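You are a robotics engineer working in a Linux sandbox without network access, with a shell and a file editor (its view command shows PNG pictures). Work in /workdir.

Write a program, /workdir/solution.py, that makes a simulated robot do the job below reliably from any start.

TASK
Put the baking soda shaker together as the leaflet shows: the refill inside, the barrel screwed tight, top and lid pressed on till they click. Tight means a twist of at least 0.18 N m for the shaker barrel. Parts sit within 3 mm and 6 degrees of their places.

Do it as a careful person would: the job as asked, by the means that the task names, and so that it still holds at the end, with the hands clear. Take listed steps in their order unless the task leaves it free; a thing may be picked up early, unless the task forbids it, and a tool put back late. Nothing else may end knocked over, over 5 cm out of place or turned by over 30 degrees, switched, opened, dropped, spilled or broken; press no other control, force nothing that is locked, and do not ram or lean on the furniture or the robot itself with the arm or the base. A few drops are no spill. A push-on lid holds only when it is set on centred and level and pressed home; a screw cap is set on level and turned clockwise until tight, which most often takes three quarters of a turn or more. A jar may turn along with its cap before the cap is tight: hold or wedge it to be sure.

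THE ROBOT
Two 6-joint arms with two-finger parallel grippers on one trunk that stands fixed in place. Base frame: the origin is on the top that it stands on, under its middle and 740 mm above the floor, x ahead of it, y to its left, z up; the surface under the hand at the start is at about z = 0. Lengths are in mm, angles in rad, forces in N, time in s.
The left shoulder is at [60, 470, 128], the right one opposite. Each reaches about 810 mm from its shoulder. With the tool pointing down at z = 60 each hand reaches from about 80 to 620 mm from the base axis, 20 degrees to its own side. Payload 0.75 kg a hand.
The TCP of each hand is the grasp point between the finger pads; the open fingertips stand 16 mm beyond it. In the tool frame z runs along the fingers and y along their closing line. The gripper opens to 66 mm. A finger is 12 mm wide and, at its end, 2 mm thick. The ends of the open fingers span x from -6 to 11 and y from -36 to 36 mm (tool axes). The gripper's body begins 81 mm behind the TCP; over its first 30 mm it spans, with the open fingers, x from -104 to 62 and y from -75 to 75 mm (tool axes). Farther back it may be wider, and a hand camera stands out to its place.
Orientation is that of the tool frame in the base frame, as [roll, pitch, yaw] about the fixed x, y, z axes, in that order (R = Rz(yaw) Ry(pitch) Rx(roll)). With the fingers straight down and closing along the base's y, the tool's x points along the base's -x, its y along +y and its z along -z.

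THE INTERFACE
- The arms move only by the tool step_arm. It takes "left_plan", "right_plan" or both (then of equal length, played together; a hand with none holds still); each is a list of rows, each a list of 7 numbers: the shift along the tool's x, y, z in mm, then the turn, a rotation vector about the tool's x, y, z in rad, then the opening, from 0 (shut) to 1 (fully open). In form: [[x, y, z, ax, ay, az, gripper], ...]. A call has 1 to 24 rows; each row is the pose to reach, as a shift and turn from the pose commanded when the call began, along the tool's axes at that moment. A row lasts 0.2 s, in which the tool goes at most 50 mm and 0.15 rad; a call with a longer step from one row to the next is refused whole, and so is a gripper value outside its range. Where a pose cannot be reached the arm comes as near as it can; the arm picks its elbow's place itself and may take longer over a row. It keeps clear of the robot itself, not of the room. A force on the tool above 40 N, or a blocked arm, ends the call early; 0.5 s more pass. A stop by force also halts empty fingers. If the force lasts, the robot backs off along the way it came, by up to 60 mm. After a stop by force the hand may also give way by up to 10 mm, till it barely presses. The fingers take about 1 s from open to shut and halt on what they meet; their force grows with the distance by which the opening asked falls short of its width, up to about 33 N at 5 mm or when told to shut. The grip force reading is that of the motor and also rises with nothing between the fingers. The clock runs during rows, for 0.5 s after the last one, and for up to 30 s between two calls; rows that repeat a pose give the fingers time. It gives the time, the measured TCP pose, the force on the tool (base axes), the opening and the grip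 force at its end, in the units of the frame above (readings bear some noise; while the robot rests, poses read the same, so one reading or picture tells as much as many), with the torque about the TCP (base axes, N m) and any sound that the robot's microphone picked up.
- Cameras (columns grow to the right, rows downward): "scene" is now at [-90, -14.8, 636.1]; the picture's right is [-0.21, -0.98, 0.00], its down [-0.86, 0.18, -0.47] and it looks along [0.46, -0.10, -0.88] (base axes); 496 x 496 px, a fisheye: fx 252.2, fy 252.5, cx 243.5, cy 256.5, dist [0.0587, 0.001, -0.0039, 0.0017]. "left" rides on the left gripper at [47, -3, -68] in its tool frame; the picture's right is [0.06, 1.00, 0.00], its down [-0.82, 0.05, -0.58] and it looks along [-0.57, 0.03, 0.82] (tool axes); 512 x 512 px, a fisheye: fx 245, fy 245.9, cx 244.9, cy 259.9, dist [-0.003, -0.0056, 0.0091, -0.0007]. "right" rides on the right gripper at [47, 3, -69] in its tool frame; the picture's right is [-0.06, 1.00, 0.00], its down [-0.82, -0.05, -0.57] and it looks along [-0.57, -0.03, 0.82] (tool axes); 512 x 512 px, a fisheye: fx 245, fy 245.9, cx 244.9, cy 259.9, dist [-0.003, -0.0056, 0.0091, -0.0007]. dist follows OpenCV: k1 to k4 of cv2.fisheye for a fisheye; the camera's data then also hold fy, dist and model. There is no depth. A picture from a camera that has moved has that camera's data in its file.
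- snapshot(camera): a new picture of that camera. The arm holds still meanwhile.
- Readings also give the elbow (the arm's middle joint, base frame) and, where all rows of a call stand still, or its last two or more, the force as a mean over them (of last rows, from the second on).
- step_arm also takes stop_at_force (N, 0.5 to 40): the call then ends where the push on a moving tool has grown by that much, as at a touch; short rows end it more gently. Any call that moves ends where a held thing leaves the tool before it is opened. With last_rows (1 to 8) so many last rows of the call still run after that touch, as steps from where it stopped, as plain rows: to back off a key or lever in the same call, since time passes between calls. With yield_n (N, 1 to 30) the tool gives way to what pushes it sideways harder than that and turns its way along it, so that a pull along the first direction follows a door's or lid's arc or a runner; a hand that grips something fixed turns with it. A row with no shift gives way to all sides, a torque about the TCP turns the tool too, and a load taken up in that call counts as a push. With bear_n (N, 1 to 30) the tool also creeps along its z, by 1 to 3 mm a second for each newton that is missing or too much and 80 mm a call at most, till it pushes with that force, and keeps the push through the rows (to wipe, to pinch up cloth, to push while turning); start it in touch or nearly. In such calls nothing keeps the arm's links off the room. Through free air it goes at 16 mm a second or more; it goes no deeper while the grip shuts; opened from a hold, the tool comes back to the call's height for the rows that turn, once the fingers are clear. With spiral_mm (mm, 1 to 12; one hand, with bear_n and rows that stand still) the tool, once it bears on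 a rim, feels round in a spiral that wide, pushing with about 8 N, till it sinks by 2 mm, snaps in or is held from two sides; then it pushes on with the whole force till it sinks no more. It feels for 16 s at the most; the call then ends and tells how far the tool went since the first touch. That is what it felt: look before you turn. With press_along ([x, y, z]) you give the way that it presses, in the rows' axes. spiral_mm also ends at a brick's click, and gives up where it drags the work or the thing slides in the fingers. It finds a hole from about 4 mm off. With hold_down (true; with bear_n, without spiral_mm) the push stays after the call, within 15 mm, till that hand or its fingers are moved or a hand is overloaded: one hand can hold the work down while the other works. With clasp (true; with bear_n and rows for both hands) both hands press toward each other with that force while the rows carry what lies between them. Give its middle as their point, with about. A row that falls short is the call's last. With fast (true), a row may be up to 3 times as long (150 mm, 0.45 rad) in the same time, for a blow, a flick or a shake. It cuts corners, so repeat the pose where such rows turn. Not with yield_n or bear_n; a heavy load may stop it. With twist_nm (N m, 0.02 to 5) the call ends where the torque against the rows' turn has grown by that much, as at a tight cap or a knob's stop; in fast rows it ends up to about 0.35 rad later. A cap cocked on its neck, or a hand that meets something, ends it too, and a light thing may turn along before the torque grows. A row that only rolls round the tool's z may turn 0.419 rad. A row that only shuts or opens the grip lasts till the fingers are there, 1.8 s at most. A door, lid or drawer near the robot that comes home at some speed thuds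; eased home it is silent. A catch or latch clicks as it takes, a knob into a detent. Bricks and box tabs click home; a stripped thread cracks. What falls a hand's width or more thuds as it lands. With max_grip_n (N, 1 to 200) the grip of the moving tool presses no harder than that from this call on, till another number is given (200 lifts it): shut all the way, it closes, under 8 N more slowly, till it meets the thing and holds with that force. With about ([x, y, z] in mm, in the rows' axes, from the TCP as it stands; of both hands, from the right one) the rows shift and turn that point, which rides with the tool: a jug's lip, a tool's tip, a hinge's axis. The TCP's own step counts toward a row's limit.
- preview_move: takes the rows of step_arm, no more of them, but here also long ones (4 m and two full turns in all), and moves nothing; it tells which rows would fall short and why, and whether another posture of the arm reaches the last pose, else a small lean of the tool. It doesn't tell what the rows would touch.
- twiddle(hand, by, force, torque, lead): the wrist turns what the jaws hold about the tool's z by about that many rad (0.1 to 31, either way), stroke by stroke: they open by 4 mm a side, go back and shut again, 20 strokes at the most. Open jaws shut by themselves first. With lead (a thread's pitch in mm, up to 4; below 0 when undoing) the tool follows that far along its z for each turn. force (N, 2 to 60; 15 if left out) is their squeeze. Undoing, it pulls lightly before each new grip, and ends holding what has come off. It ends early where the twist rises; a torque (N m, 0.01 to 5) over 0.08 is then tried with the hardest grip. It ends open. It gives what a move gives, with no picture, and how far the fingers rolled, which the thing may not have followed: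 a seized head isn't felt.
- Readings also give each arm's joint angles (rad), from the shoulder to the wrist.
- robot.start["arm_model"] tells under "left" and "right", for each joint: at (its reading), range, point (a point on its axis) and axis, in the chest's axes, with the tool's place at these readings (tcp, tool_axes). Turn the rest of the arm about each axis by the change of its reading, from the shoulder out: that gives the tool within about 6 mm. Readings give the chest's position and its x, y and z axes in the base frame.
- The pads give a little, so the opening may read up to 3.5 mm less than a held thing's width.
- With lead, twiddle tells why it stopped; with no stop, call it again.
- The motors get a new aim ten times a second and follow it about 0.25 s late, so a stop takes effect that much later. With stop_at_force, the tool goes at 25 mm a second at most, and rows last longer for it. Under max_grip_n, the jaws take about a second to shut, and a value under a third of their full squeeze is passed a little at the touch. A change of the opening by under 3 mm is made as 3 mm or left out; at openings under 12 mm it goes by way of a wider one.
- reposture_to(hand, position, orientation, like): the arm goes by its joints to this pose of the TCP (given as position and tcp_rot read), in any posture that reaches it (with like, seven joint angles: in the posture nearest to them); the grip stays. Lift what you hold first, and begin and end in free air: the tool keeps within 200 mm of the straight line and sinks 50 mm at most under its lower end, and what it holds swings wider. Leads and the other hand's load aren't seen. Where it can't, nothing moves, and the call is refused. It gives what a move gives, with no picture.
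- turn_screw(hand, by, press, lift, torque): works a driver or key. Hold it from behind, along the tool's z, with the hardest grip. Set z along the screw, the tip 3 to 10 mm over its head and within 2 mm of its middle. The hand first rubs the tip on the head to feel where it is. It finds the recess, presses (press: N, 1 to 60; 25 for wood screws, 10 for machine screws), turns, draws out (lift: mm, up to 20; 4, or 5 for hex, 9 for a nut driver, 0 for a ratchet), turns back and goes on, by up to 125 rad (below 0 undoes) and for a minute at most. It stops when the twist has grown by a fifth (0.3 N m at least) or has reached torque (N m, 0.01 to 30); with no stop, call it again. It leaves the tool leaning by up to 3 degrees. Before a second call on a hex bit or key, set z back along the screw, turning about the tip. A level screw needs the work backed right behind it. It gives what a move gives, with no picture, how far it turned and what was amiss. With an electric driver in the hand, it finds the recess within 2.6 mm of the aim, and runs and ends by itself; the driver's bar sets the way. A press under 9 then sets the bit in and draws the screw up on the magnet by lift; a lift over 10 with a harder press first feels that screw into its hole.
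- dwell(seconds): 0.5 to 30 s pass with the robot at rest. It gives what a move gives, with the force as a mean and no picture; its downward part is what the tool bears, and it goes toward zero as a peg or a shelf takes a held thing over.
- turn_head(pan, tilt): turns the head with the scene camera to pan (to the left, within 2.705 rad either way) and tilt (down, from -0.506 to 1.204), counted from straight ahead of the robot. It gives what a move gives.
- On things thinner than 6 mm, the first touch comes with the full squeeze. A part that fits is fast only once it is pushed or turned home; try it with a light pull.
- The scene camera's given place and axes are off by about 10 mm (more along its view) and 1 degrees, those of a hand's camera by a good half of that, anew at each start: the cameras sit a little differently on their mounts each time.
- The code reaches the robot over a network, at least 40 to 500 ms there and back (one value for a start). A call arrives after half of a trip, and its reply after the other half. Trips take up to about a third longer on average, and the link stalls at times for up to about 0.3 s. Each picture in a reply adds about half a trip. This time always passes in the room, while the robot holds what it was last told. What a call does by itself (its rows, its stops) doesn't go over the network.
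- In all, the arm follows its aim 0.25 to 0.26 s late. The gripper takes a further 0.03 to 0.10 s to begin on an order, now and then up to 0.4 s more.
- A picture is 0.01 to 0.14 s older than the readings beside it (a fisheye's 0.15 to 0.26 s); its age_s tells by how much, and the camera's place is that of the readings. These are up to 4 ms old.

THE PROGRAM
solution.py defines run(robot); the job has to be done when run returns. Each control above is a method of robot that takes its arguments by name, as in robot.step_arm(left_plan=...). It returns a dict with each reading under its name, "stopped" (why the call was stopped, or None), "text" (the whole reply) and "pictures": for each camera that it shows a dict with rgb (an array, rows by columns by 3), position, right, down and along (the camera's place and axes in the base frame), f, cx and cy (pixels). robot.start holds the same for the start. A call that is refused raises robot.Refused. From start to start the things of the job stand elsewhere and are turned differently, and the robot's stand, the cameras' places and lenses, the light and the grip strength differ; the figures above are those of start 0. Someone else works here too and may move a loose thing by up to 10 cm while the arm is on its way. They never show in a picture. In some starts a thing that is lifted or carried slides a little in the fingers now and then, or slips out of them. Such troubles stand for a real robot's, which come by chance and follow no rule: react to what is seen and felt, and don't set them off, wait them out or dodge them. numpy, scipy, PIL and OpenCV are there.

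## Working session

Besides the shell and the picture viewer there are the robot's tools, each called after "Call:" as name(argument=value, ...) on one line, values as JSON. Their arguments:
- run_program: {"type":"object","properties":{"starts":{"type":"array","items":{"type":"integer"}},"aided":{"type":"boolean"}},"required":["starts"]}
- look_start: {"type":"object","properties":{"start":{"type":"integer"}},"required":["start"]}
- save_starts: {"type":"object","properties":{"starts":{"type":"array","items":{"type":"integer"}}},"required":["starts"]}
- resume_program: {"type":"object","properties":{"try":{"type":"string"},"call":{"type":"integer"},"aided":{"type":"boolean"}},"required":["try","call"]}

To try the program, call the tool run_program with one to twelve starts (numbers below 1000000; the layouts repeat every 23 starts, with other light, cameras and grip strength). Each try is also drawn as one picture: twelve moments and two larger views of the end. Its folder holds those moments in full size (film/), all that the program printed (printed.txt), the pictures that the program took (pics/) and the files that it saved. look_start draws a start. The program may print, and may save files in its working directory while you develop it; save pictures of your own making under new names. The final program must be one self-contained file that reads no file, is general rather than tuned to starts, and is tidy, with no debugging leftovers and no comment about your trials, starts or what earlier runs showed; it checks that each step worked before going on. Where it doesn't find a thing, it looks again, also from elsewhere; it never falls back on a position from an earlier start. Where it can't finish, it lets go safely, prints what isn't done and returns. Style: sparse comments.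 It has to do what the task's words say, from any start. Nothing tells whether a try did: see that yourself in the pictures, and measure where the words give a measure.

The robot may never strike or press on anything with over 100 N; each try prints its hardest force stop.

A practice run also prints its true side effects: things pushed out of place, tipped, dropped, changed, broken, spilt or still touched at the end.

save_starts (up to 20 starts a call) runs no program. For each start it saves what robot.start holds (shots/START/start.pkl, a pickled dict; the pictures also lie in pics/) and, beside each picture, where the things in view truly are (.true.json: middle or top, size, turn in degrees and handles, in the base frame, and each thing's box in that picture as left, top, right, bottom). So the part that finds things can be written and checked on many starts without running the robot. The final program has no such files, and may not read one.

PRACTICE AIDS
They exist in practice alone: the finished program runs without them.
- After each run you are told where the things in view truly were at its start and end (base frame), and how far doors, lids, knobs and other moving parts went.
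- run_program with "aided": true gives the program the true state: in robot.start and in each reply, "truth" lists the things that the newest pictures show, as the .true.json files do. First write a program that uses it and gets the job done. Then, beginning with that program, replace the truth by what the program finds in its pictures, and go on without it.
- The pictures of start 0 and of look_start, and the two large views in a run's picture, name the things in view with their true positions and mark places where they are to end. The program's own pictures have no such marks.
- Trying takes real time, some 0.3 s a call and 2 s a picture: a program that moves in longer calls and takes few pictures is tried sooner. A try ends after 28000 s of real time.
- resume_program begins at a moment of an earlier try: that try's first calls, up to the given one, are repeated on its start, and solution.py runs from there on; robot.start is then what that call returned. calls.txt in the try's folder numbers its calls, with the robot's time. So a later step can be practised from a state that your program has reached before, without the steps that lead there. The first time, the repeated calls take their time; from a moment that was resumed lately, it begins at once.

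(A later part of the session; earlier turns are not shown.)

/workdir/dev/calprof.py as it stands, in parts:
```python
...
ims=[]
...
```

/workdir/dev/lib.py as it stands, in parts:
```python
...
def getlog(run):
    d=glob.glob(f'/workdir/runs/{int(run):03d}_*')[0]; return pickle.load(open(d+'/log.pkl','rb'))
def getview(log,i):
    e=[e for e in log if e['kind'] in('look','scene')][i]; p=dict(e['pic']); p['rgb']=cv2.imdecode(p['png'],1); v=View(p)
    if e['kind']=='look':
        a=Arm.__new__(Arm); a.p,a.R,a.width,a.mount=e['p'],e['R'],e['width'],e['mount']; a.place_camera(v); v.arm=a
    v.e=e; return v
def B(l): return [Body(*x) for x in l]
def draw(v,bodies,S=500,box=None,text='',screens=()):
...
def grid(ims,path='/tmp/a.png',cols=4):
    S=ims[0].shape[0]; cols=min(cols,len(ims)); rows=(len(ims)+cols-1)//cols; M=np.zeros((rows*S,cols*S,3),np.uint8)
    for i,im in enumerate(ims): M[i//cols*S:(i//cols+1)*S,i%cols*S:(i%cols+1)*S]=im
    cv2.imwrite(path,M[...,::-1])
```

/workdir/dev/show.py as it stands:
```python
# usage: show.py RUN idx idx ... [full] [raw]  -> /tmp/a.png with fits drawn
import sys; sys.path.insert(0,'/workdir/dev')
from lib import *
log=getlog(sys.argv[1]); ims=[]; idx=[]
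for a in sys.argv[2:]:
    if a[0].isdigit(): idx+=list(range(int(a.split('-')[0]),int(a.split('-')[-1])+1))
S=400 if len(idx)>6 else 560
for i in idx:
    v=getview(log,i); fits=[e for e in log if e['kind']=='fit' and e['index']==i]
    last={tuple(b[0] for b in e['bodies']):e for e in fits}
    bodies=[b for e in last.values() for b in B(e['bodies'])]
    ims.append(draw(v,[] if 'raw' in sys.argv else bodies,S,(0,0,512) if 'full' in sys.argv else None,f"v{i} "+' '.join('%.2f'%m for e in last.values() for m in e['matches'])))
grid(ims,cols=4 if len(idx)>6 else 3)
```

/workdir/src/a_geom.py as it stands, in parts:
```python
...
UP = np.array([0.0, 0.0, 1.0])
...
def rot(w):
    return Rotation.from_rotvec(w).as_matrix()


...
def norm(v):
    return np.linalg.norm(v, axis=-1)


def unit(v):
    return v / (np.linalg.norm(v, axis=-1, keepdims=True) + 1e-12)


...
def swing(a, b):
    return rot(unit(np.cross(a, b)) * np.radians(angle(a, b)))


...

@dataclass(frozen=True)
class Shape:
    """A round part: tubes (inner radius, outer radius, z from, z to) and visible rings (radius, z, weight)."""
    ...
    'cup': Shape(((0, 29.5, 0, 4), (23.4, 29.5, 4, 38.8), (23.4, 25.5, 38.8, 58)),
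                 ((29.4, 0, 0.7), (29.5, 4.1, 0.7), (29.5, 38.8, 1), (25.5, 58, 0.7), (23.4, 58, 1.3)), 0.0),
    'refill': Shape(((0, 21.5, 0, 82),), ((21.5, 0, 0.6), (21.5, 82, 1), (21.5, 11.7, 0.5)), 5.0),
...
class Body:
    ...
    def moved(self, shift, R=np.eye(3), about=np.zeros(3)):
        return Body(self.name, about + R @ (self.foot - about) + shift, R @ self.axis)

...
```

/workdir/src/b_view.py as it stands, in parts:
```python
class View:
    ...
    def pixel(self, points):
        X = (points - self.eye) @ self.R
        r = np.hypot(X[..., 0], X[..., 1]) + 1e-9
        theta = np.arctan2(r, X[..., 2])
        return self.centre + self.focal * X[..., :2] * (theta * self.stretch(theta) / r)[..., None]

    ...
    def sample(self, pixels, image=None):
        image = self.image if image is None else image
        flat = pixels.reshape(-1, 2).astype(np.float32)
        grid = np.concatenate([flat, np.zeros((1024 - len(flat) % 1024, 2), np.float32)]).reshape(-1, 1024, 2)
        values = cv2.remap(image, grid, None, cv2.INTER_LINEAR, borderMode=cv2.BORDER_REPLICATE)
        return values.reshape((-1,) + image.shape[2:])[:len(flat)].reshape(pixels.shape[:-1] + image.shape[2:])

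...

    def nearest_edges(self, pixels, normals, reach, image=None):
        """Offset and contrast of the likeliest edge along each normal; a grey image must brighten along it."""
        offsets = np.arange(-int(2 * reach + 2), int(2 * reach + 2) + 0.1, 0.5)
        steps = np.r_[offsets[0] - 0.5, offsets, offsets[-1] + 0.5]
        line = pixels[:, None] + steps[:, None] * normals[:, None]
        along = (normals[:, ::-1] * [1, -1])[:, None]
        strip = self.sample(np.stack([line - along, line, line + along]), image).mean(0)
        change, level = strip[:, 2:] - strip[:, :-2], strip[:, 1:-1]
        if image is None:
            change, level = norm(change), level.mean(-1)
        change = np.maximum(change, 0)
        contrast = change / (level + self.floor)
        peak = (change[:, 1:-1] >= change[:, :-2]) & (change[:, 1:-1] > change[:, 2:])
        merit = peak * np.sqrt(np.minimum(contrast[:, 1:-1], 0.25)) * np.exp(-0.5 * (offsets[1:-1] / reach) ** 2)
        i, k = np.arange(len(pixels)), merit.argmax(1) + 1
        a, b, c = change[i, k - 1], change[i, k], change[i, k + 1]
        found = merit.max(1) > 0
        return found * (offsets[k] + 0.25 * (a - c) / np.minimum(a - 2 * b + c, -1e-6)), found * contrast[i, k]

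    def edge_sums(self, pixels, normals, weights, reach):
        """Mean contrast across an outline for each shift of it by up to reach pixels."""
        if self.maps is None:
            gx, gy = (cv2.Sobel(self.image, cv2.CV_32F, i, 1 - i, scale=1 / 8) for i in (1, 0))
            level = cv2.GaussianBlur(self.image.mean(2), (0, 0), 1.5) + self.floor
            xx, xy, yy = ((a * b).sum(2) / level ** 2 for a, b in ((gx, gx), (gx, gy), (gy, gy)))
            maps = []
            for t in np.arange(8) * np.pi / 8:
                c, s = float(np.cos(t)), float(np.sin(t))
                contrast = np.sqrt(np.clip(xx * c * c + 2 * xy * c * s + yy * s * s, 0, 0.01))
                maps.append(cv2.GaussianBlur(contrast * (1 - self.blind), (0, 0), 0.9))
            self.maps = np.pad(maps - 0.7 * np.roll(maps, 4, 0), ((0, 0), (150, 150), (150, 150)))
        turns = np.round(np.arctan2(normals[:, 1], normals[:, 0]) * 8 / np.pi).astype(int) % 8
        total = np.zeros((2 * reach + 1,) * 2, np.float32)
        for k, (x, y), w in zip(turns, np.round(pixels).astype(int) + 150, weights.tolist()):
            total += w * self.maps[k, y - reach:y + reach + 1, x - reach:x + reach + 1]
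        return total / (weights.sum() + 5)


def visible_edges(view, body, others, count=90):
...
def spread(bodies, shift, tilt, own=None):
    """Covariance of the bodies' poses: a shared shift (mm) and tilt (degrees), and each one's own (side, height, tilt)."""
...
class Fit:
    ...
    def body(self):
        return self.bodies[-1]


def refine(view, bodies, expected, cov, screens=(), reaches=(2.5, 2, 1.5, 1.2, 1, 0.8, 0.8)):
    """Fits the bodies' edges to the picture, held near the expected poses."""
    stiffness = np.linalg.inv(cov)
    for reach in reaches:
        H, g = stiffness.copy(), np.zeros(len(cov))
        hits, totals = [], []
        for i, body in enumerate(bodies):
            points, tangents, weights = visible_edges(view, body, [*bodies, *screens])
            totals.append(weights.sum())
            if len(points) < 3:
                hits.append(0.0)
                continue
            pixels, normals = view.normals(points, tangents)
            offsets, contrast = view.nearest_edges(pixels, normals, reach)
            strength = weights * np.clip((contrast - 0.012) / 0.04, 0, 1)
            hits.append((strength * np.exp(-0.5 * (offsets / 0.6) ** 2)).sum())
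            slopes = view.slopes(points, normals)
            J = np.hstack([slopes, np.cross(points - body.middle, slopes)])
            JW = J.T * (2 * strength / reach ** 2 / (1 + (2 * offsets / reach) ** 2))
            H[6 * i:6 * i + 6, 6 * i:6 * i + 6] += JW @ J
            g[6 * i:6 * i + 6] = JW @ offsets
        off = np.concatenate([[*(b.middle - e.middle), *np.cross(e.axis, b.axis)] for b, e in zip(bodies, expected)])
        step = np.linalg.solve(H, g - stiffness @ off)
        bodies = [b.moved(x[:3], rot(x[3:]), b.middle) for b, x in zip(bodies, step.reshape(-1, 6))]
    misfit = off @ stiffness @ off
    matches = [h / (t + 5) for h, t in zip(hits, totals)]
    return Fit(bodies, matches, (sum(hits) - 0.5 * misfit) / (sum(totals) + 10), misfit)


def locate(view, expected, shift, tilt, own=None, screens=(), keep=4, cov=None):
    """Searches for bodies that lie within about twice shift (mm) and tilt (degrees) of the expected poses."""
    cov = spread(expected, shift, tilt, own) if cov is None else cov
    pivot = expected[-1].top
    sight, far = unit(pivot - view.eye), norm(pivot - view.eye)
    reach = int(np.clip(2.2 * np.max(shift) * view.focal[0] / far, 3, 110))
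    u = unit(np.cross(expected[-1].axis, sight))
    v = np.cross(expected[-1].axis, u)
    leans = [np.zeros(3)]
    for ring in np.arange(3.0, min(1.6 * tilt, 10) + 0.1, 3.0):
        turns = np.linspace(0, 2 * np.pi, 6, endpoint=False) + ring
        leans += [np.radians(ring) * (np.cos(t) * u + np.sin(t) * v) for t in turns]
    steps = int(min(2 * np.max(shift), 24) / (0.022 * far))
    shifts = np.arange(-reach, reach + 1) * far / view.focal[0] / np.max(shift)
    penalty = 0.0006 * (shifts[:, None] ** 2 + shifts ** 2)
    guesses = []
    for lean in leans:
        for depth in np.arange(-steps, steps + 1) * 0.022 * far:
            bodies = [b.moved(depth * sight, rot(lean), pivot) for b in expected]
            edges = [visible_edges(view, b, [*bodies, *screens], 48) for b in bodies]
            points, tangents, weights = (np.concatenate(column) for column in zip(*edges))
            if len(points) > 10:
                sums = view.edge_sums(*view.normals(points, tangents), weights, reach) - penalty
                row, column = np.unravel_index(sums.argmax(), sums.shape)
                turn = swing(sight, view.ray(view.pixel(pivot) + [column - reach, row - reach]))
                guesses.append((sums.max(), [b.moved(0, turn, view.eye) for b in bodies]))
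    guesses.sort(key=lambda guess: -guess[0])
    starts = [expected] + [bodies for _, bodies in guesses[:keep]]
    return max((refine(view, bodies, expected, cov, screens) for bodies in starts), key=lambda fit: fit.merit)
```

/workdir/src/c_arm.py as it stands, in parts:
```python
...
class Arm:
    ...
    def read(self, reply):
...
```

```bash
cd /workdir; cat runs/007*/printed.txt | cut -c1-260 | head -30; python3 dev/show.py 7 0-10
```

```text
[1 0s v-1] cal True [ 47.7  -4.  -78.7]
[3 2s v-1] cal True [ 52.3  10.1 -76.4]
[6 7s v-1] site (np.float64(82.46211251235322), array([200., -20.,   9.]), np.float64(82.46211251235322))
[6 7s v-1] plan cup left room 43.26 roll -0.0
[8 11s v-1]   go err [ 0.   2.2 -3.2] rot [ 0.1 -0.3  0. ] F [-0.3 -0.6  4. ]
[9 11s v0]   find cup match 0.71 moved [11.4  7.9  0.3] ang 6.75 tool [ -1.9  13.6 111.7] axis [ 5.5 -4.2] true [254. 125.  38.] 0 15.0
[12 16s v0]   go err [-1.2 -0.7 -0.1] rot [ 0.3  0.1 -0.2] F [ 5.1 -7.9 -1.9]
[13 16s v1]   find cup match 0.45 moved [-1.5 -0.5 -1.2] ang 4.99 tool [ 4.2 -1.3 83. ] axis [-5.1  0.2] true [254. 125.  38.] 0 15.0
[15 19s v1]   go err [ 0.6  0.1 -1.2] rot [-0.3  0.1  0.3] F [ 1.2 -2.6 -7.1]
[16 19s v2]   find cup match 0.45 moved [-1.4 -1.   0.8] ang 1.15 tool [ 0.4 -2.1 62.2] axis [-0.1  0.9] true [254. 125.  38.] 0 15.0
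[17 21s v2] grip cup 50.5 19.0
[18 21s v3]   find cup match 0.6 moved [-0.5 -0.3 -1. ] ang 1.87 tool [ 1.  -0.5 64.8] axis [-2.1  0.7] true [254. 126.  38.] 0 15.0
[20 23s v4]   find cup match 0.55 moved [ 0.  -0.  -0.1] ang 0.35 tool [ 0.9 -0.7 64.9] axis [-1.9  1. ] true [250. 126.  82.] 1 15.0
[20 23s v4] lifted cup 50.5
[24 30s v4]   go err [-0.7 -1.5  1.7] rot [-0.1  0.1 -0.2] F [0.  0.2 0.2]
[25 32s v4]   < step_arm stopped in row 9 (left hand): the force on the tool changed by as much as was asked; the commanded pose now lies on the row's line, as far along as the tool got ["stopped in row 9 (left hand): the force on the tool changed by as much a
[25 32s v4] down [197.3 -21.3  74. ] [-3.2 12.5 -3.2] (array([189., -27.,  41.]), 2, 1.0)
[28 36s v5]   find cup match 0.69 moved [ 1.6  3.3 -2.2] ang 3.7 tool [  4.    3.8 112.3] axis [-2.5 -2.3] true [187. -27.  38.] 0 2.0
[28 36s v5] plan refill left room 76.8 roll -0.0
[31 41s v5]   go err [ 0.9 -0.8  0.2] rot [ 0.1 -0.3 -0.1] F [ 0.8 -0.5  4.6]
[32 41s v6]   find refill match 0.65 moved [ 9.8 10.7 -4.3] ang 4.29 tool [  1.6  17.7 137. ] axis [-2.  -3.5] true [256. 251.  50.] 0 135.0
[33 43s v6]   go err [ 0.6 -0.2  1.2] rot [-0.3 -0.2  0.5] F [ 0.3 -0.5  4.5]
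[34 43s v7]   find refill match 0.61 moved [-0.8 -2.2  0.1] ang 1.61 tool [ -1.3  -2.3 104.5] axis [-0.9  1. ] true [256. 251.  50.] 0 135.0
[37 48s v7]   go err [ 0.7  0.5 -1. ] rot [-0.   0.2  0. ] F [ 6.5 -5.6 -0.5]
[38 48s v8]   find refill match 0.61 moved [-0.5 -2.3  0. ] ang 0.88 tool [-1.1 -3.  80.8] axis [0.2 0.8] true [256. 251.  50.] 0 135.0
[39 51s v8] grip refill 42.5 9.3
[40 51s v9]   find refill match 0.63 moved [-1.6  0.9  1.3] ang 1.49 tool [ 0.8 -0.2 79.2] axis [-1.2  0.4] true [257. 252.  50.] 1 135.0
[42 53s v10]   find refill match 0.67 moved [ 0.  -0.1  0. ] ang 0.15 tool [ 0.6 -0.3 79.2] axis [-1.1  0.4] true [257. 249.  94.] 1 134.0
[42 53s v10] lifted refill 42.5
Traceback (most recent call last):
```

View /tmp/a.png

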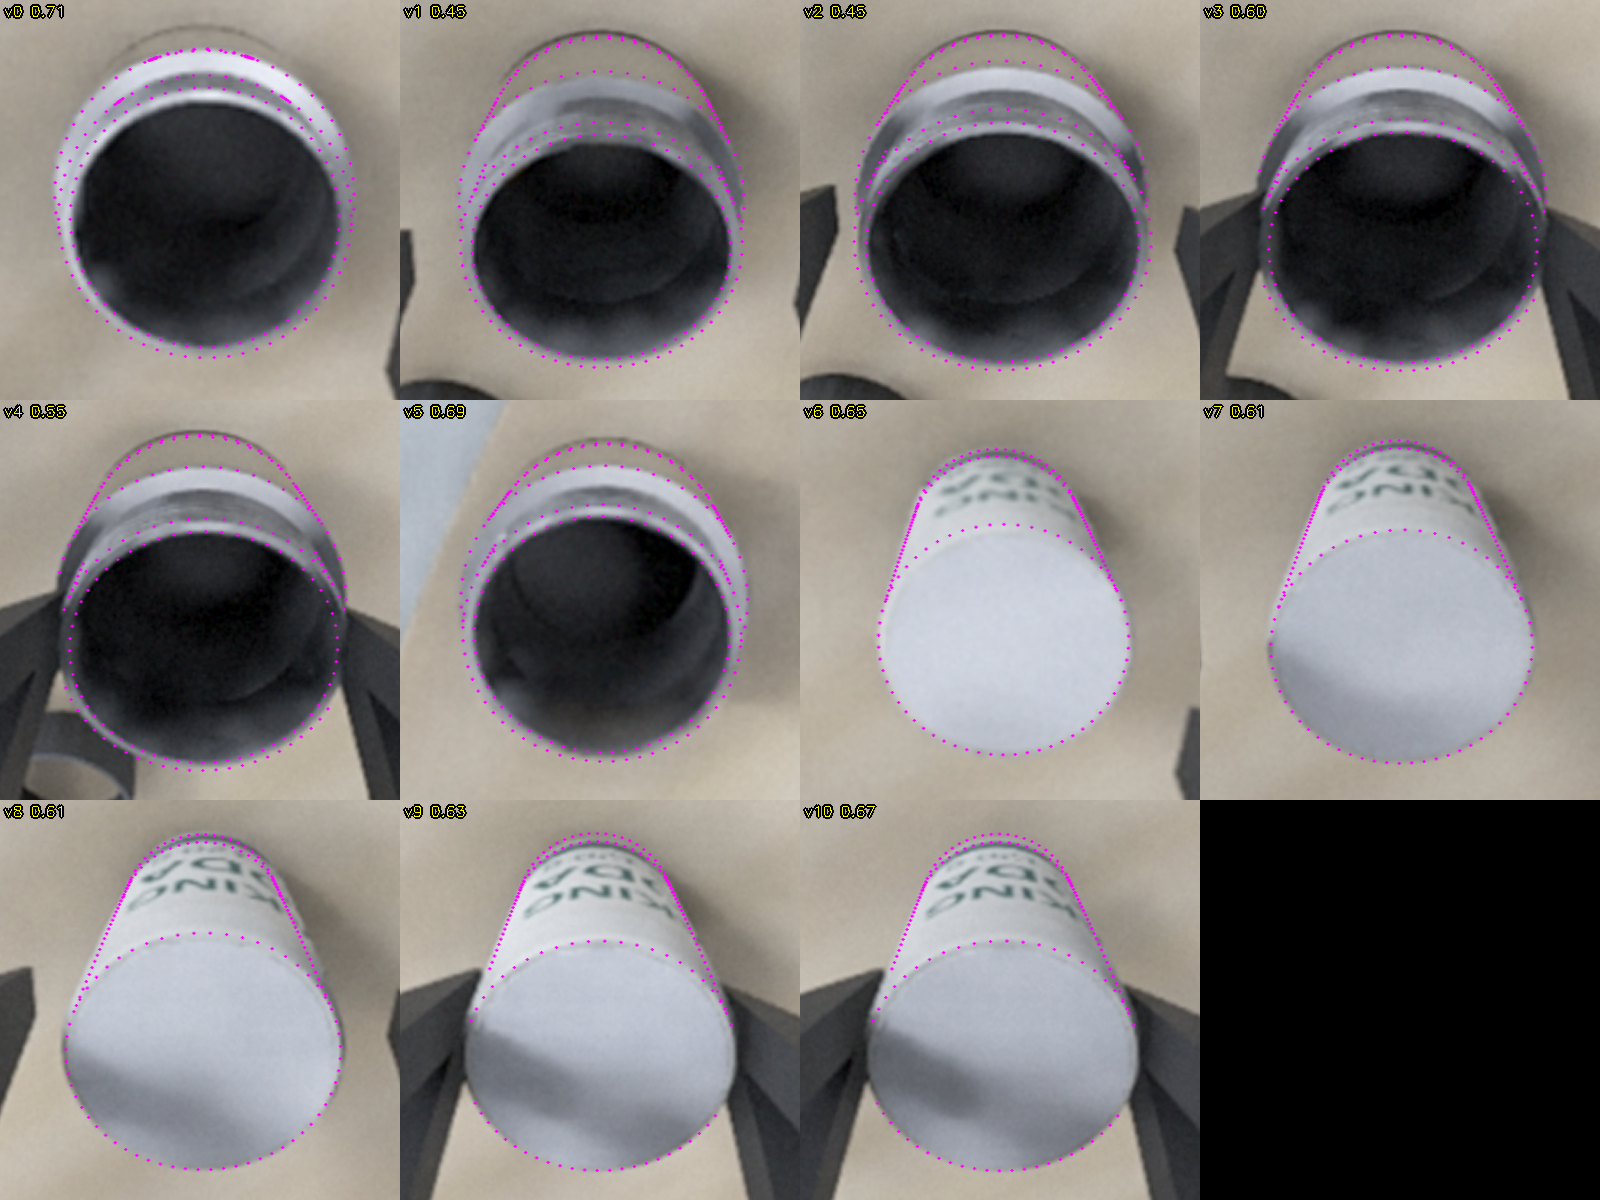

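```bash
cd /workdir; python3 - <<'E'
import re
s=open('src/b_view.py').read()
s=s.replace("return Fit(bodies, matches, (sum(hits) - 0.5 * misfit) / (sum(totals) + 10), misfit)","return Fit(bodies, matches, sum(hits) - 0.25 * sum(totals) - 0.7 * misfit, misfit)")
s=s.replace("""    return max((refine(view, bodies, expected, cov, screens) for bodies in starts), key=lambda fit: fit.merit)""",
"""    best = max((refine(view, bodies, expected, cov, screens) for bodies in starts), key=lambda fit: fit.merit)
    for lean in np.radians([3.0, 1.5] if tilt < 2.5 else [6.0, 3.0, 1.5]):
        starts = [[b.moved(0, rot(lean * way), best.body.top) for b in best.bodies] for way in (u, -u, v, -v)]
        best = max([best] + [refine(view, bodies, expected, cov, screens, FINE) for bodies in starts], key=lambda fit: fit.merit)
    return best""")
s=s.replace("def refine(view, bodies, expected, cov, screens=(), reaches=(2.5, 2, 1.5, 1.2, 1, 0.8, 0.8)):","def refine(view, bodies, expected, cov, screens=(), reaches=COARSE):")
s=s.replace("@dataclass\nclass Fit:","COARSE = (2.5, 2, 1.5, 1.2, 1, 0.8, 0.8)\nFINE = (1.5, 1.5, 1.2, 1, 0.8, 0.8)\n\n\n@dataclass\nclass Fit:")
open('src/b_view.py','w').write(s)
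s=open('src/a_geom.py').read()
s=s.replace("(29.5, 38.8, 1), (25.5, 58, 0.7)","(29.5, 38.8, 1), (25.6, 38.9, 0.7), (25.5, 58, 0.7)")
open('src/a_geom.py','w').write(s)
E
cat > /tmp/t.py <<'E'
import sys,time; sys.path.insert(0,'/workdir/dev')
from lib import *
log=getlog(7); ims=[]
for i in range(11):
    v=getview(log,i); b=B([e for e in log if e['kind']=='fit' and e['index']==i][0]['bodies'])[0]
    b=b.moved(0,swing(b.axis,UP),b.top); t=time.time()
    f=locate(v,[b],5,4); print(i,f.matches,f.merit,f.body.foot,np.degrees(f.body.axis[:2]),f.body.top,time.time()-t)
    ims.append(draw(v,f.bodies,400,text=str(i)))
grid(ims)
E
python3 /tmp/t.py
```

```text
0 [np.float64(0.718710412340633)] 133.482546242344 [268.4 131.6   9.4] [-6.1  2.6] [262.3 134.2  67.1] 0.31488561630249023
1 [np.float64(0.6256535219355309)] 128.4402156014481 [265.3 133.5   7.5] [-2.6 -3.2] [262.7 130.3  65.3] 0.32055091857910156
2 [np.float64(0.6091873148407227)] 119.20929788246718 [263.8 132.2   8.1] [-1.6 -2.8] [262.2 129.4  66. ] 0.3369450569152832
3 [np.float64(0.6130355135810657)] 113.61146612919845 [264.6 133.5   8.2] [-2.1 -3.1] [262.4 130.3  66. ] 0.3241133689880371
4 [np.float64(0.5587397791800153)] 96.62939930383953 [260.9 134.5  51.9] [-2.4 -4. ] [258.5 130.4 109.7] 0.3219943046569824
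5 [np.float64(0.6975799654362389)] 146.09358501302137 [201.2 -18.2   7. ] [-3.  -2.1] [198.1 -20.3  64.9] 0.2990889549255371
6 [np.float64(0.6683447807022266)] 73.18544300655583 [265.4 265.7   5. ] [-0.3 -4.8] [265.  258.8  86.7] 0.22157502174377441
7 [np.float64(0.6303453194874803)] 66.66566871741189 [265.9 257.6   3.4] [-0.1 -0.7] [265.7 256.5  85.4] 0.2442798614501953
8 [np.float64(0.5815599974874965)] 59.859370582774424 [263.6 262.3   6.6] [ 0.1 -4.9] [263.7 255.3  88.3] 0.249924898147583
9 [np.float64(0.5942379206207699)] 54.18983112030227 [264.7 258.6   5. ] [ 0.9 -1.7] [266.  256.1  87. ] 0.2582874298095703
10 [np.float64(0.6624032821992766)] 64.95796523756854 [264.5 260.4  50.7] [ 1.3 -4.7] [266.4 253.6 132.4] 0.26008152961730957
```

View /tmp/a.png

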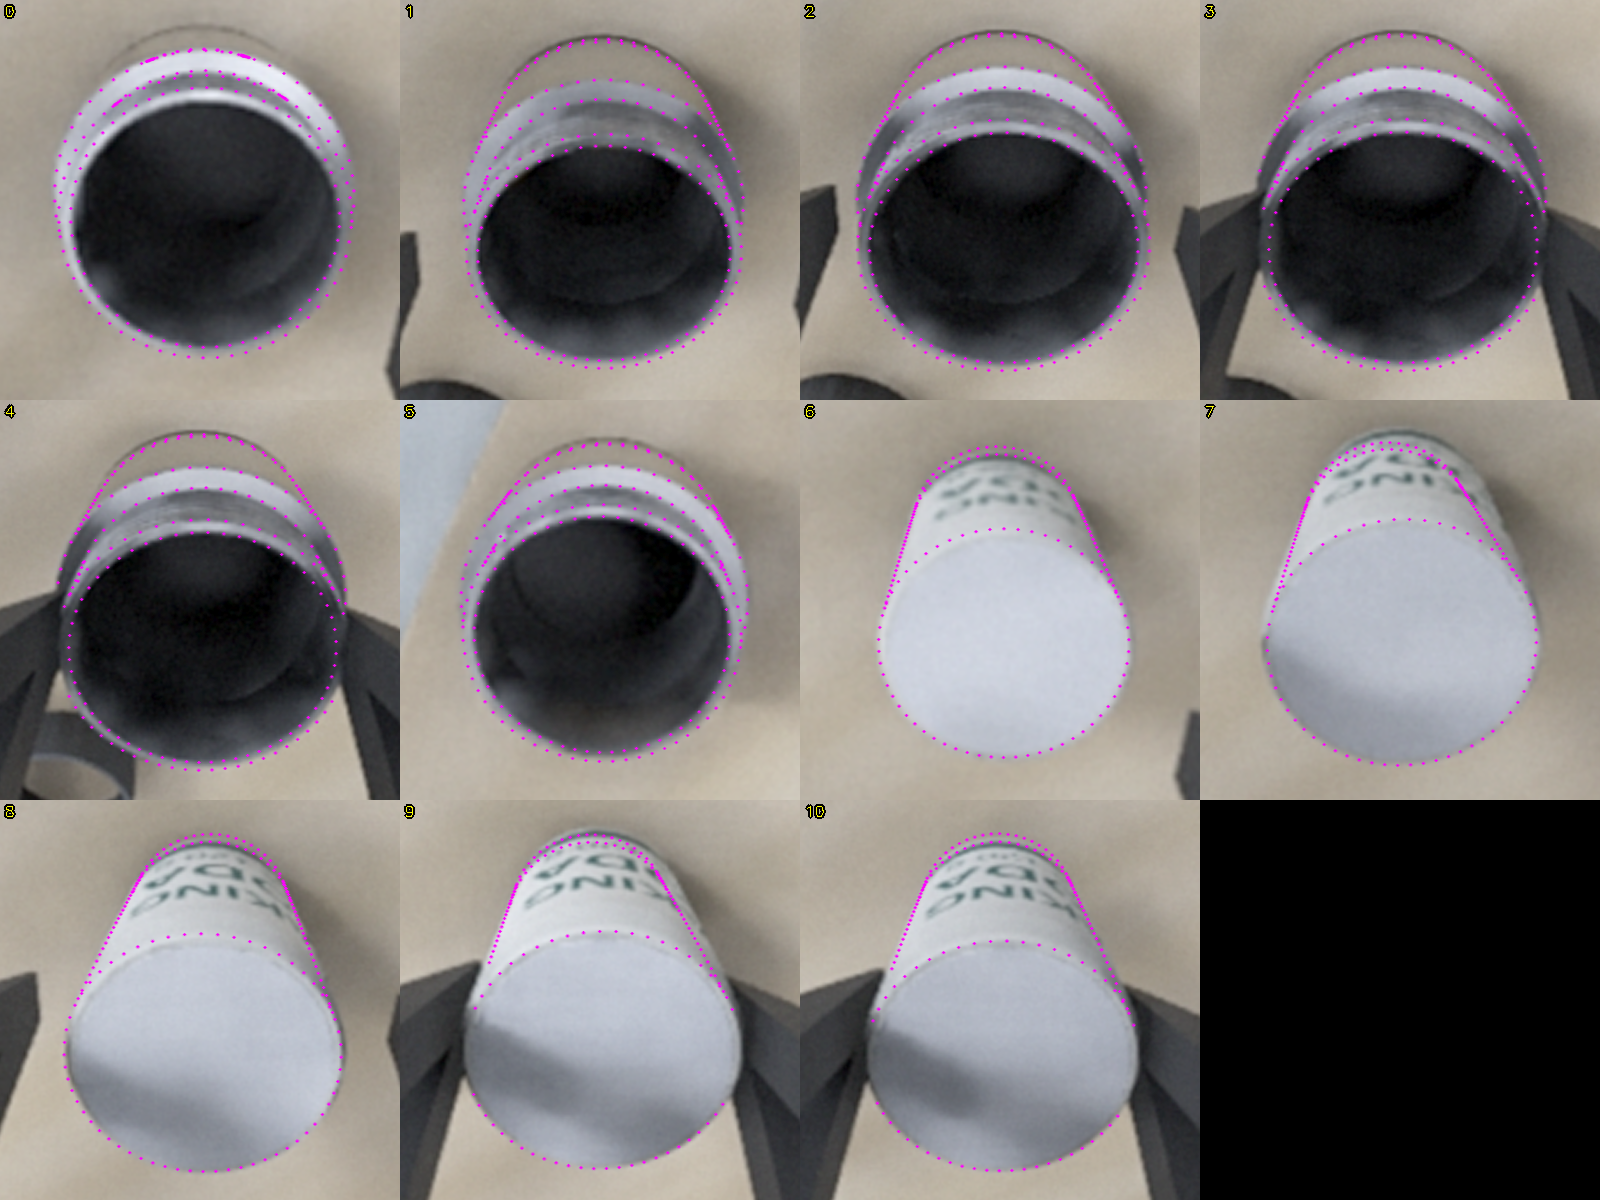

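```bash
cd /workdir; python3 - <<'E'
s=open('src/b_view.py').read()
old=s[s.index("    def nearest_edges"):s.index("    def edge_sums")]
new='''    def nearest_edges(self, pixels, normals, reach, image=None):
        """Offset and contrast of the likeliest smooth edge along each normal; a grey image must brighten along it."""
        offsets = np.arange(-int(2 * reach + 2), int(2 * reach + 2) + 0.1, 0.5)
        steps = np.r_[offsets[0] - 0.5, offsets, offsets[-1] + 0.5]
        line = pixels[:, None] + steps[:, None] * normals[:, None]
        along = 1.5 * (normals[:, ::-1] * [1, -1])[:, None]
        strip = self.sample(np.stack([line - along, line, line + along]), image).mean(0)
        change, level = strip[:, 2:] - strip[:, :-2], strip[:, 1:-1]
        i = np.arange(len(pixels))
        if image is None:
            linked = (norm(np.diff(pixels, axis=0)) < 12) & ((normals[1:] * normals[:-1]).sum(1) > 0.9)
            trio = change[np.stack([i - np.r_[False, linked], i, i + np.r_[linked, False]])]
            mean = trio.mean(0)
            change, level = norm(mean) - 0.8 * norm(trio - mean).mean(0), level.mean(-1)
        change = np.maximum(change, 0)
        contrast = change / (level + self.floor)
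        peak = (change[:, 1:-1] >= change[:, :-2]) & (change[:, 1:-1] > change[:, 2:])
        merit = peak * np.sqrt(np.minimum(contrast[:, 1:-1], 0.25)) * np.exp(-0.5 * (offsets[1:-1] / reach) ** 2)
        k = merit.argmax(1) + 1
        a, b, c = change[i, k - 1], change[i, k], change[i, k + 1]
        found = merit.max(1) > 0
        return found * (offsets[k] + 0.25 * (a - c) / np.minimum(a - 2 * b + c, -1e-6)), found * contrast[i, k]

'''
s=s.replace(old,new)
old=s[s.index("def refine"):s.index("def locate")]
new='''def shares(pixels, normals):
    """Less than one where outlines run over the same edge in the picture."""
    apart = pixels[:, None] - pixels
    aside = (apart * normals[:, None]).sum(-1)
    near = np.exp(-(apart * apart).sum(-1) / 50) * (abs(aside) < 1.3) * (abs(normals @ normals.T) > 0.9)
    i = np.arange(len(pixels))
    return (near * (abs(i[:, None] - i) < 7)).sum(1) / near.sum(1)


def refine(view, bodies, expected, cov, screens=(), reaches=COARSE):
    """Fits the bodies' edges to the picture, held near the expected poses."""
    stiffness = np.linalg.inv(cov)
    for reach in reaches:
        edges = [visible_edges(view, body, [*bodies, *screens]) for body in bodies]
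        points, tangents, weights = (np.concatenate(column) for column in zip(*edges))
        if len(points) < 10:
            return Fit(expected, [0.0] * len(bodies), -np.inf, 0.0)
        owner = np.repeat(np.arange(len(bodies)), [len(edge[0]) for edge in edges])
        pixels, normals = view.normals(points, tangents)
        offsets, contrast = view.nearest_edges(pixels, normals, reach)
        strength = weights * np.clip((contrast - 0.006) / 0.035, 0, 1)
        slopes = view.slopes(points, normals)
        J = np.zeros((len(points), len(bodies), 6))
        middles = np.array([body.middle for body in bodies])[owner]
        J[np.arange(len(points)), owner] = np.hstack([slopes, np.cross(points - middles, slopes)])
        J = J.reshape(len(points), -1)
        JW = J.T * (2 * strength / reach ** 2 / (1 + (2 * offsets / reach) ** 2))
        off = np.concatenate([[*(b.middle - e.middle), *np.cross(e.axis, b.axis)] for b, e in zip(bodies, expected)])
        step = np.linalg.solve(JW @ J + stiffness, JW @ offsets - stiffness @ off)
        bodies = [b.moved(x[:3], rot(x[3:]), b.middle) for b, x in zip(bodies, step.reshape(-1, 6))]
    share = shares(pixels, normals)
    hits = np.bincount(owner, share * strength * np.exp(-0.5 * (offsets / 0.6) ** 2), len(bodies))
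    totals = np.bincount(owner, share * weights, len(bodies))
    misfit = off @ stiffness @ off
    return Fit(bodies, list(hits / (totals + 5)), hits.sum() - 0.2 * totals.sum() - 0.7 * misfit, misfit)


'''
s=s.replace(old,new)
open('src/b_view.py','w').write(s)
E
python3 /tmp/t.py
```

```text
0 [np.float64(0.6944956013251475)] 109.9255498301514 [268.5 131.6   9.4] [-6.1  2.5] [262.3 134.1  67. ] 0.44730138778686523
1 [np.float64(0.6185965343488747)] 119.64808444899572 [265.3 133.7   7.7] [-2.6 -3.3] [262.7 130.3  65.5] 0.4662208557128906
2 [np.float64(0.6115426731073772)] 115.28399330612487 [263.8 132.2   8.1] [-1.6 -2.8] [262.2 129.4  66. ] 0.4861729145050049
3 [np.float64(0.6000782887932505)] 104.97650472667218 [264.4 133.4   8.2] [-1.9 -3. ] [262.4 130.4  66. ] 0.45248866081237793
4 [np.float64(0.5533250248597845)] 92.4756706389396 [260.7 134.1  52.1] [-2.  -3.4] [258.6 130.7 109.9] 0.4530308246612549
5 [np.float64(0.7067811006043174)] 132.37959977318127 [201.1 -18.2   7. ] [-3. -2.] [198.1 -20.3  64.9] 0.4491260051727295
6 [np.float64(0.6539742895425716)] 59.47937147506482 [266.8 264.7   4.8] [-1.3 -4.2] [264.9 258.8  86.5] 0.29759979248046875
7 [np.float64(0.614808307338029)] 58.244352232833855 [265.  262.5   6.2] [-0.7 -3.8] [264.  257.1  88. ] 0.31710171699523926
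8 [np.float64(0.603526950834424)] 59.82748426314195 [266.7 261.6   6.1] [-2.1 -4.5] [263.7 255.2  87.8] 0.31513452529907227
9 [np.float64(0.5963925301654928)] 52.951558135835015 [263.9 261.4   5.9] [ 1.3 -3.6] [265.7 256.3  87.7] 0.318744421005249
10 [np.float64(0.655889181491912)] 60.91309553811122 [264.5 260.4  50.7] [ 1.3 -4.7] [266.4 253.6 132.4] 0.3198826313018799
```

View /tmp/a.png

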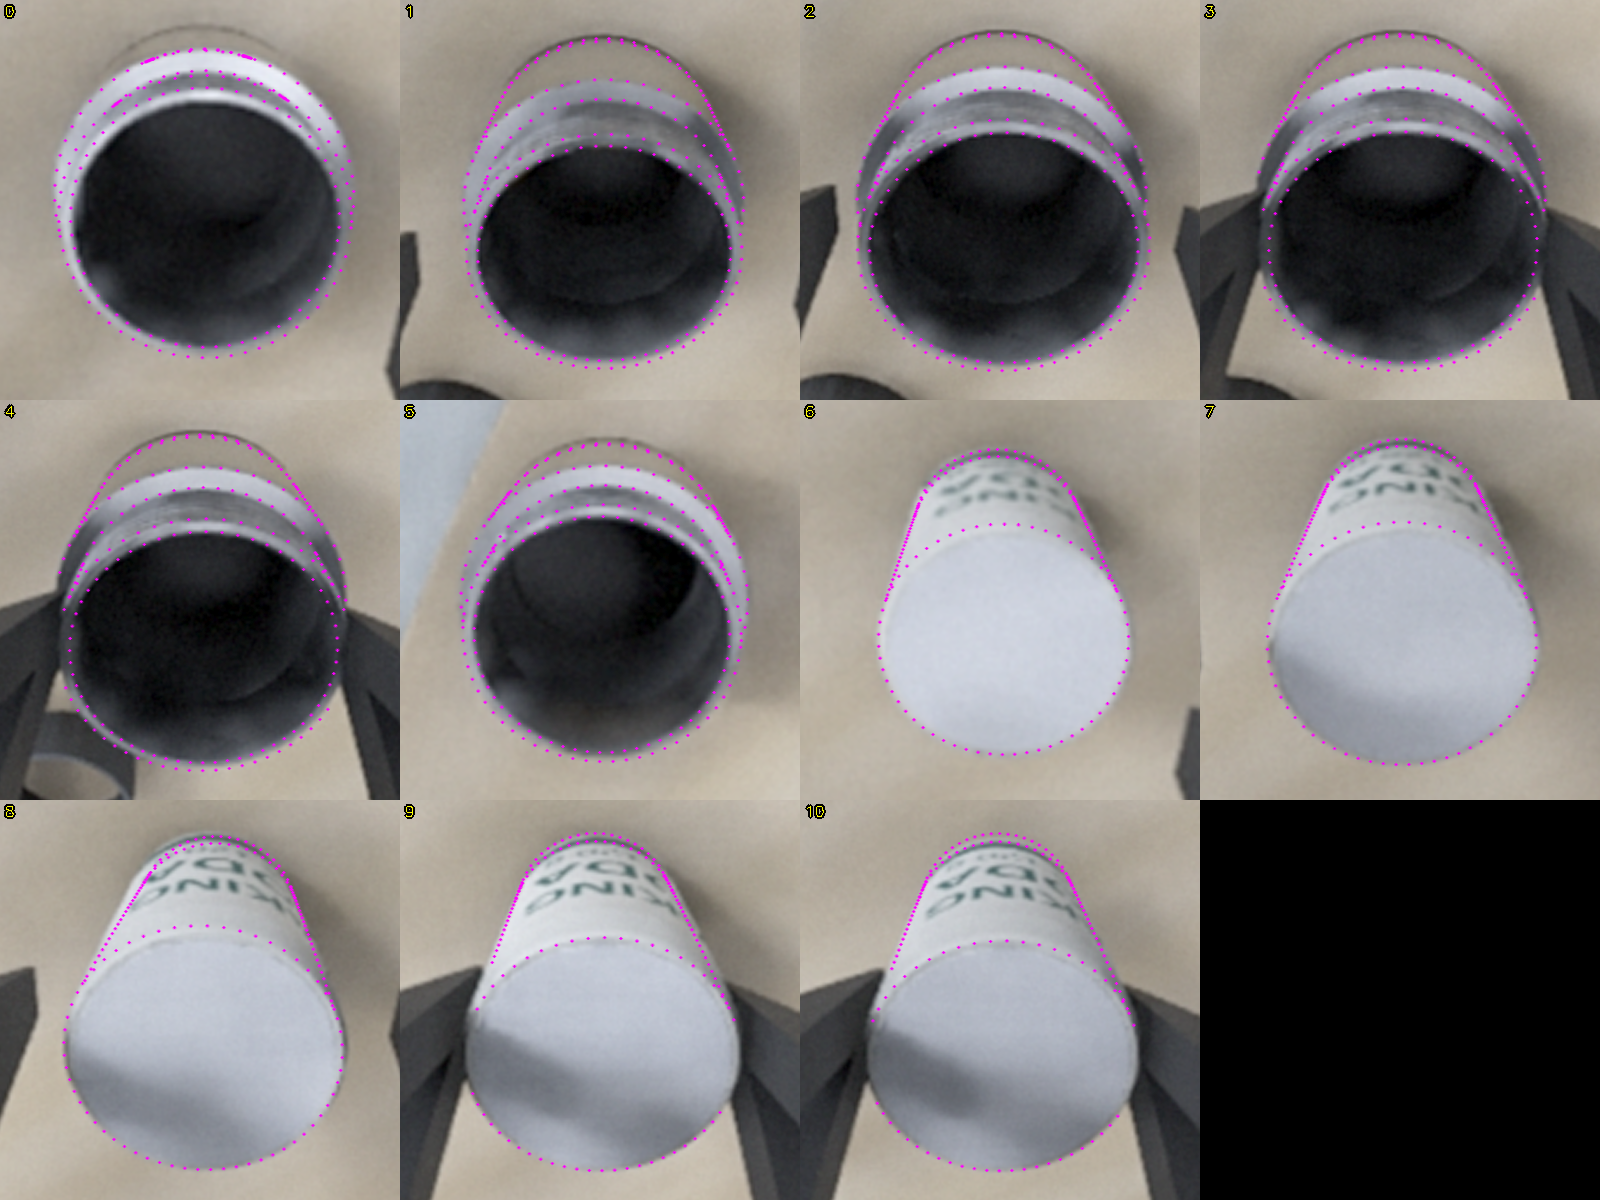

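```bash
cd /workdir; cat > /tmp/t2.py <<'E'
import sys,time; sys.path.insert(0,'/workdir/dev')
from lib import *
log=getlog(7); ims=[]
for i in (0,8,10):
    v=getview(log,i); b=B([e for e in log if e['kind']=='fit' and e['index']==i][0]['bodies'])[0]
    b=b.moved(0,swing(b.axis,unit(np.array([-0.035 if i<5 else 0.01,-0.06,1]))),b.top); t=time.time()
    f=refine(v,[b],[b],spread([b],3,1)); print(i,f.matches,f.merit,f.body.foot,np.degrees(f.body.axis[:2]),f.body.top,time.time()-t)
    ims.append(draw(v,f.bodies,660,text=str(i)))
grid(ims)
E
python3 /tmp/t2.py; cat dev/calprof.py
```

```text
0 [np.float64(0.3962331296505973)] 50.158653279964746 [264.2 136.7  10.2] [-2.1 -2.5] [262.1 134.2  68.1] 0.021533489227294922
8 [np.float64(0.5930818755278393)] 60.61994404277722 [263.9 260.    5.1] [ 0.7 -3.6] [264.9 254.9  86.9] 0.012680768966674805
10 [np.float64(0.6550599620490357)] 60.64595128167427 [265.4 258.2  49.8] [ 1.  -3.3] [266.7 253.5 131.6] 0.011741161346435547
import sys; sys.path.insert(0,'/workdir/dev')
from vis0 import *
from kin import *
import pickle
np.set_printoptions(suppress=True,linewidth=200,precision=2)
P={
 'cup':(dict(R=29.5,H=58,zs=38,rn=25.5,ri=23.5,zf=3,rf=29.3,ri2=23.5),lambda p:dict(tubes=[(0,p['R'],0,4),(p['ri'],p['R'],0,p['zs']),(p['ri'],p['rn'],p['zs'],p['H'])],rings=[(p['rf'],0),(p['R'],p['zf']),(p['R'],p['zs']),(p['rn'],p['H']),(p['ri'],p['H'])])),
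 'refill':(dict(R=21.5,H=82,z1=5,z2=13),lambda p:dict(tubes=[(0,p['R'],0,p['H'])],rings=[(p['R'],0),(p['R'],p['H']),(p['R'],p['z1']),(p['R'],p['z2'])])),
 'seal':(dict(R=29.5,H=8,ri=26.5),lambda p:dict(tubes=[(p['ri'],p['R'],0,p['H'])],rings=[(p['R'],0),(p['R'],p['H']),(p['ri'],0),(p['ri'],p['H'])])),
 'barrel':(dict(R=29.5,H=58,zs=12,ro=26.5,ri=23.5,zi=12),lambda p:dict(tubes=[(26.5,p['R'],0,p['zs']),(p['ri'],p['ro'],p['zi'],p['H'])],rings=[(p['R'],0),(p['R'],p['zs']),(p['ro'],p['H']),(p['ri'],p['H']),(p['ri'],p['zi'])])),
 'band':(dict(R=30,H=28,ri=27.5),lambda p:dict(tubes=[(p['ri'],p['R'],0,p['H'])],rings=[(p['R'],0),(p['R'],p['H']),(p['ri'],0),(p['ri'],p['H'])])),
 'sieve':(dict(R=26.5,H=15,zs=8,rp=22,ri=18.5),lambda p:dict(tubes=[(0,p['rp'],0,p['zs']),(0,p['R'],p['zs'],p['H'])],rings=[(p['rp'],0),(p['R'],p['zs']),(p['R'],p['H']),(p['ri'],p['H'])])),
 'top':(dict(R=30,H=31,zs=23,rb=22),lambda p:dict(tubes=[(0,p['R'],0,p['zs']),(0,p['rb'],p['zs'],p['H'])],rings=[(p['R'],0),(p['R'],p['zs']),(p['rb'],p['H'])])),
 'lid':(dict(R=25,H=12.5),lambda p:dict(tubes=[(0,p['R'],0,p['H'])],rings=[(p['R'],0),(p['R'],p['H'])])),
}
views={k:[] for k in P}
for run,s in (('003_start19',19),('005_start7',7),('006_start10',10)):
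    st=pickle.load(open(f'shots/{s}/start.pkl','rb')); log=pickle.load(open(f'runs/{run}/log.pkl','rb'))
    M={side:mount(st['pictures'][side],*rd(st,side)[:2],66) for side in('left','right')}
    last={}; cnt=0
    for l in log:
        if l[0]=='step': last=l[4]; continue
        side=l[1]
        if side not in l[4]['pictures']: continue
        v=View(l[4]['pictures'][side]); p,R,q=rd(last,side); v.p=p+R@M[side][0]; v.R=R@M[side][1]
        if last[side+'_width']<60: continue
        for t in l[4]['truth']:
            n=NAMES[t['name']]
            if n not in P: continue
            c=np.array(t['centre']); uv=v.px(c); d=np.linalg.norm(c-v.p)
            if d>190 or abs(uv[0]-250)>45 or uv[1]>330 or uv[1]<60 or (n=='top' and s==19) or (n=='cup' and s==10 and len(views[n])>6): continue
            a=np.array([0,0,1.])
            if t['tilt']>5: a=np.array([-np.sin(np.radians(t['tilt'])),0,np.cos(np.radians(t['tilt']))])
            m=P[n][1](P[n][0]); s_,c,a=coarse(v,m,c-a*P[n][0]['H']/2,a,40,np.arange(-16,17,4)); c,a,info=fit(v,m,c,a,wt=3000)
            views[n].append([v,c,a])
ims=[]
for n,(p,mk) in P.items():
    p0=dict(p); keys=list(p)
    for it in range(6):
        H=np.zeros((len(keys),)*2); b=np.zeros(len(keys))
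        for V in views[n]:
            v,c,a=V; m=mk(p); c,a,info=fit(v,m,c,a,sched=(1.5,1,1),wt=300); V[1:]=c,a
            K=np.zeros((len(info['d']),len(keys)))
            for j,k in enumerate(keys):
                m2=mk({**p,k:p[k]+1})
                for i in np.unique(info['I']):
                    s=info['I']==i
                    dr,dz=(np.subtract(m2['rings'][i],m['rings'][i]) if i<100 else (m2['tubes'][i-100][1]-m['tubes'][i-100][1],0))
                    K[s,j]=(info['G'][s]*(info['O'][s]*dr+a*dz)).sum(1)
            w=np.sqrt(info['w']); J=info['J']*w[:,None]; K=K*w[:,None]; K=K-J@np.linalg.lstsq(J,K,rcond=None)[0]
            H+=K.T@K; b+=K.T@(w*info['d'])
        pr=np.array([1e5 if k=='R' else 30 if k=='H' else 2 for k in keys])
        x=np.linalg.solve(H+np.diag(pr),b+pr*np.array([p0[k]-p[k] for k in keys]))
        for k,dx in zip(keys,x): p[k]+=dx
    print(n,len(views[n]),{k:round(float(x),2) for k,x in p.items()})
    V=sorted(views[n],key=lambda V:abs(unit(V[0].p-V[1])@V[2]))
    ims+= [draw(V[0][0],[(mk(p),*V[0][1:])],500)]+([draw(V[-1][0],[(mk(p),*V[-1][1:])],500)] if n in('cup','barrel','sieve','top') else [])
grid(ims,'/tmp/a.png',4)
```

View /tmp/a.png

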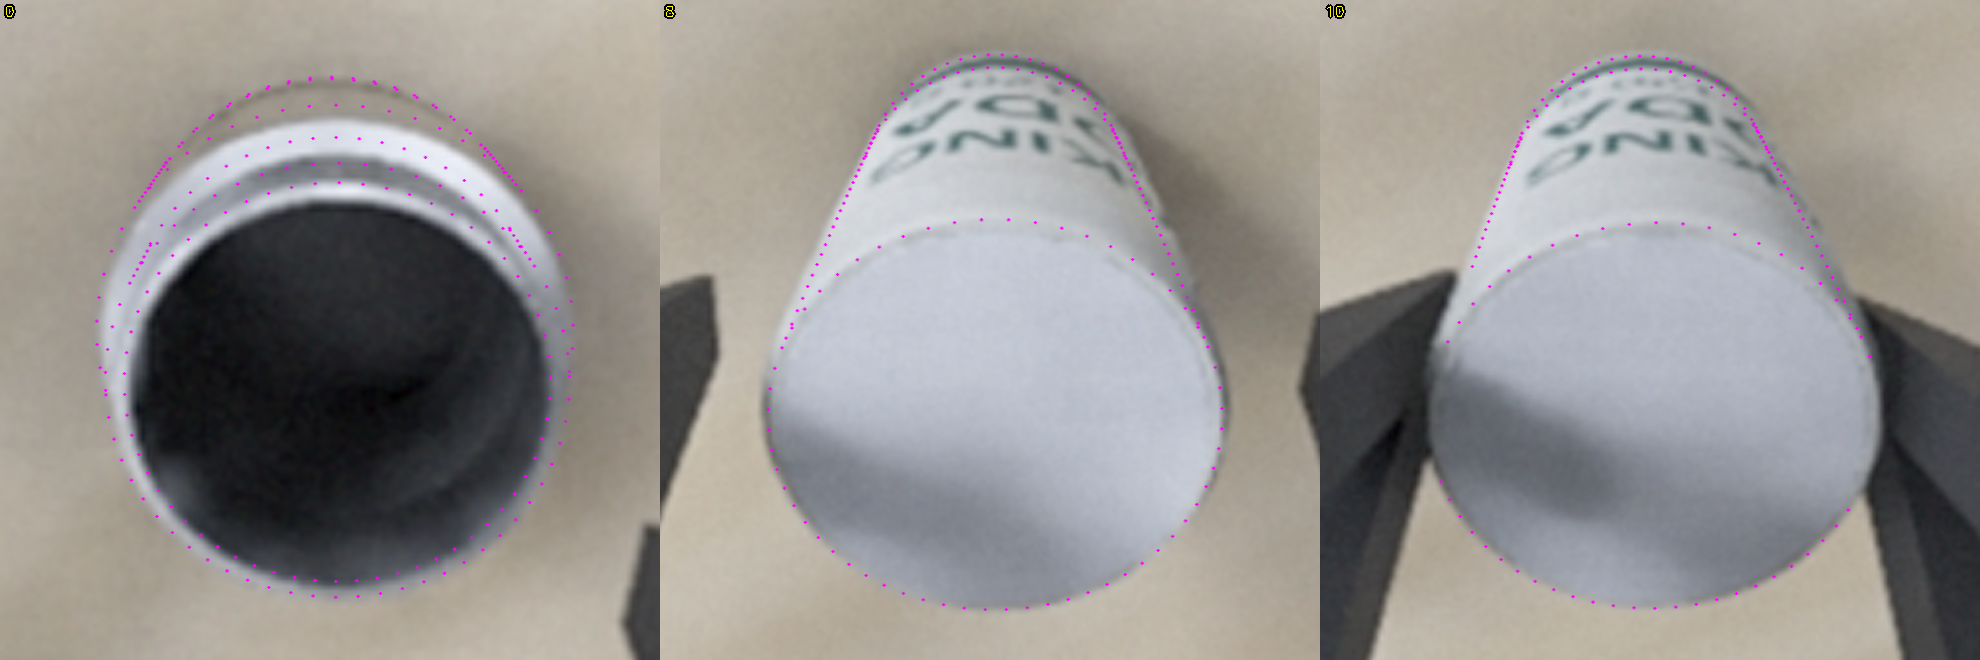

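```bash
cd /workdir; cat > /tmp/t3.py <<'E'
import sys,time; sys.path.insert(0,'/workdir/dev')
from lib import *
log=getlog(7); ims=[]
for i in (0,1,5):
    v=getview(log,i); b=B([e for e in log if e['kind']=='fit' and e['index']==i][0]['bodies'])[0]
    print(v.pixel(b.top), v.arm.R.T@(v.eye-b.top))
    c=v.pixel(b.top).astype(int)
    ims.append(cv2.resize(v.rgb[c[1]-90:c[1]+70,c[0]-80:c[0]+80],(660,660),interpolation=cv2.INTER_NEAREST))
grid(ims)
print([ (e['name'],e['reply'].get('time_s')) for e in log if e['kind']=='call'][:14])
E
python3 /tmp/t3.py; cat runs/007*/pics/009_left.json
```

```text
[261.  187.3] [  44.1  -13.4 -132.8]
[242.  214.9] [  48.7   -2.9 -103.9]
[247.  189.8] [  46.3   -5.6 -133.1]
[('snapshot', None), ('reposture_to', 2.3), ('snapshot', None), ('reposture_to', 5.5), ('turn_head', 6.8), ('snapshot', None), ('step_arm', 10.0), ('step_arm', 11.4), ('snapshot', None), ('step_arm', 13.5), ('step_arm', 14.6), ('step_arm', 15.8), ('snapshot', None), ('step_arm', 17.7)]cat: 'runs/007*/pics/009_left.json': No such file or directory
```

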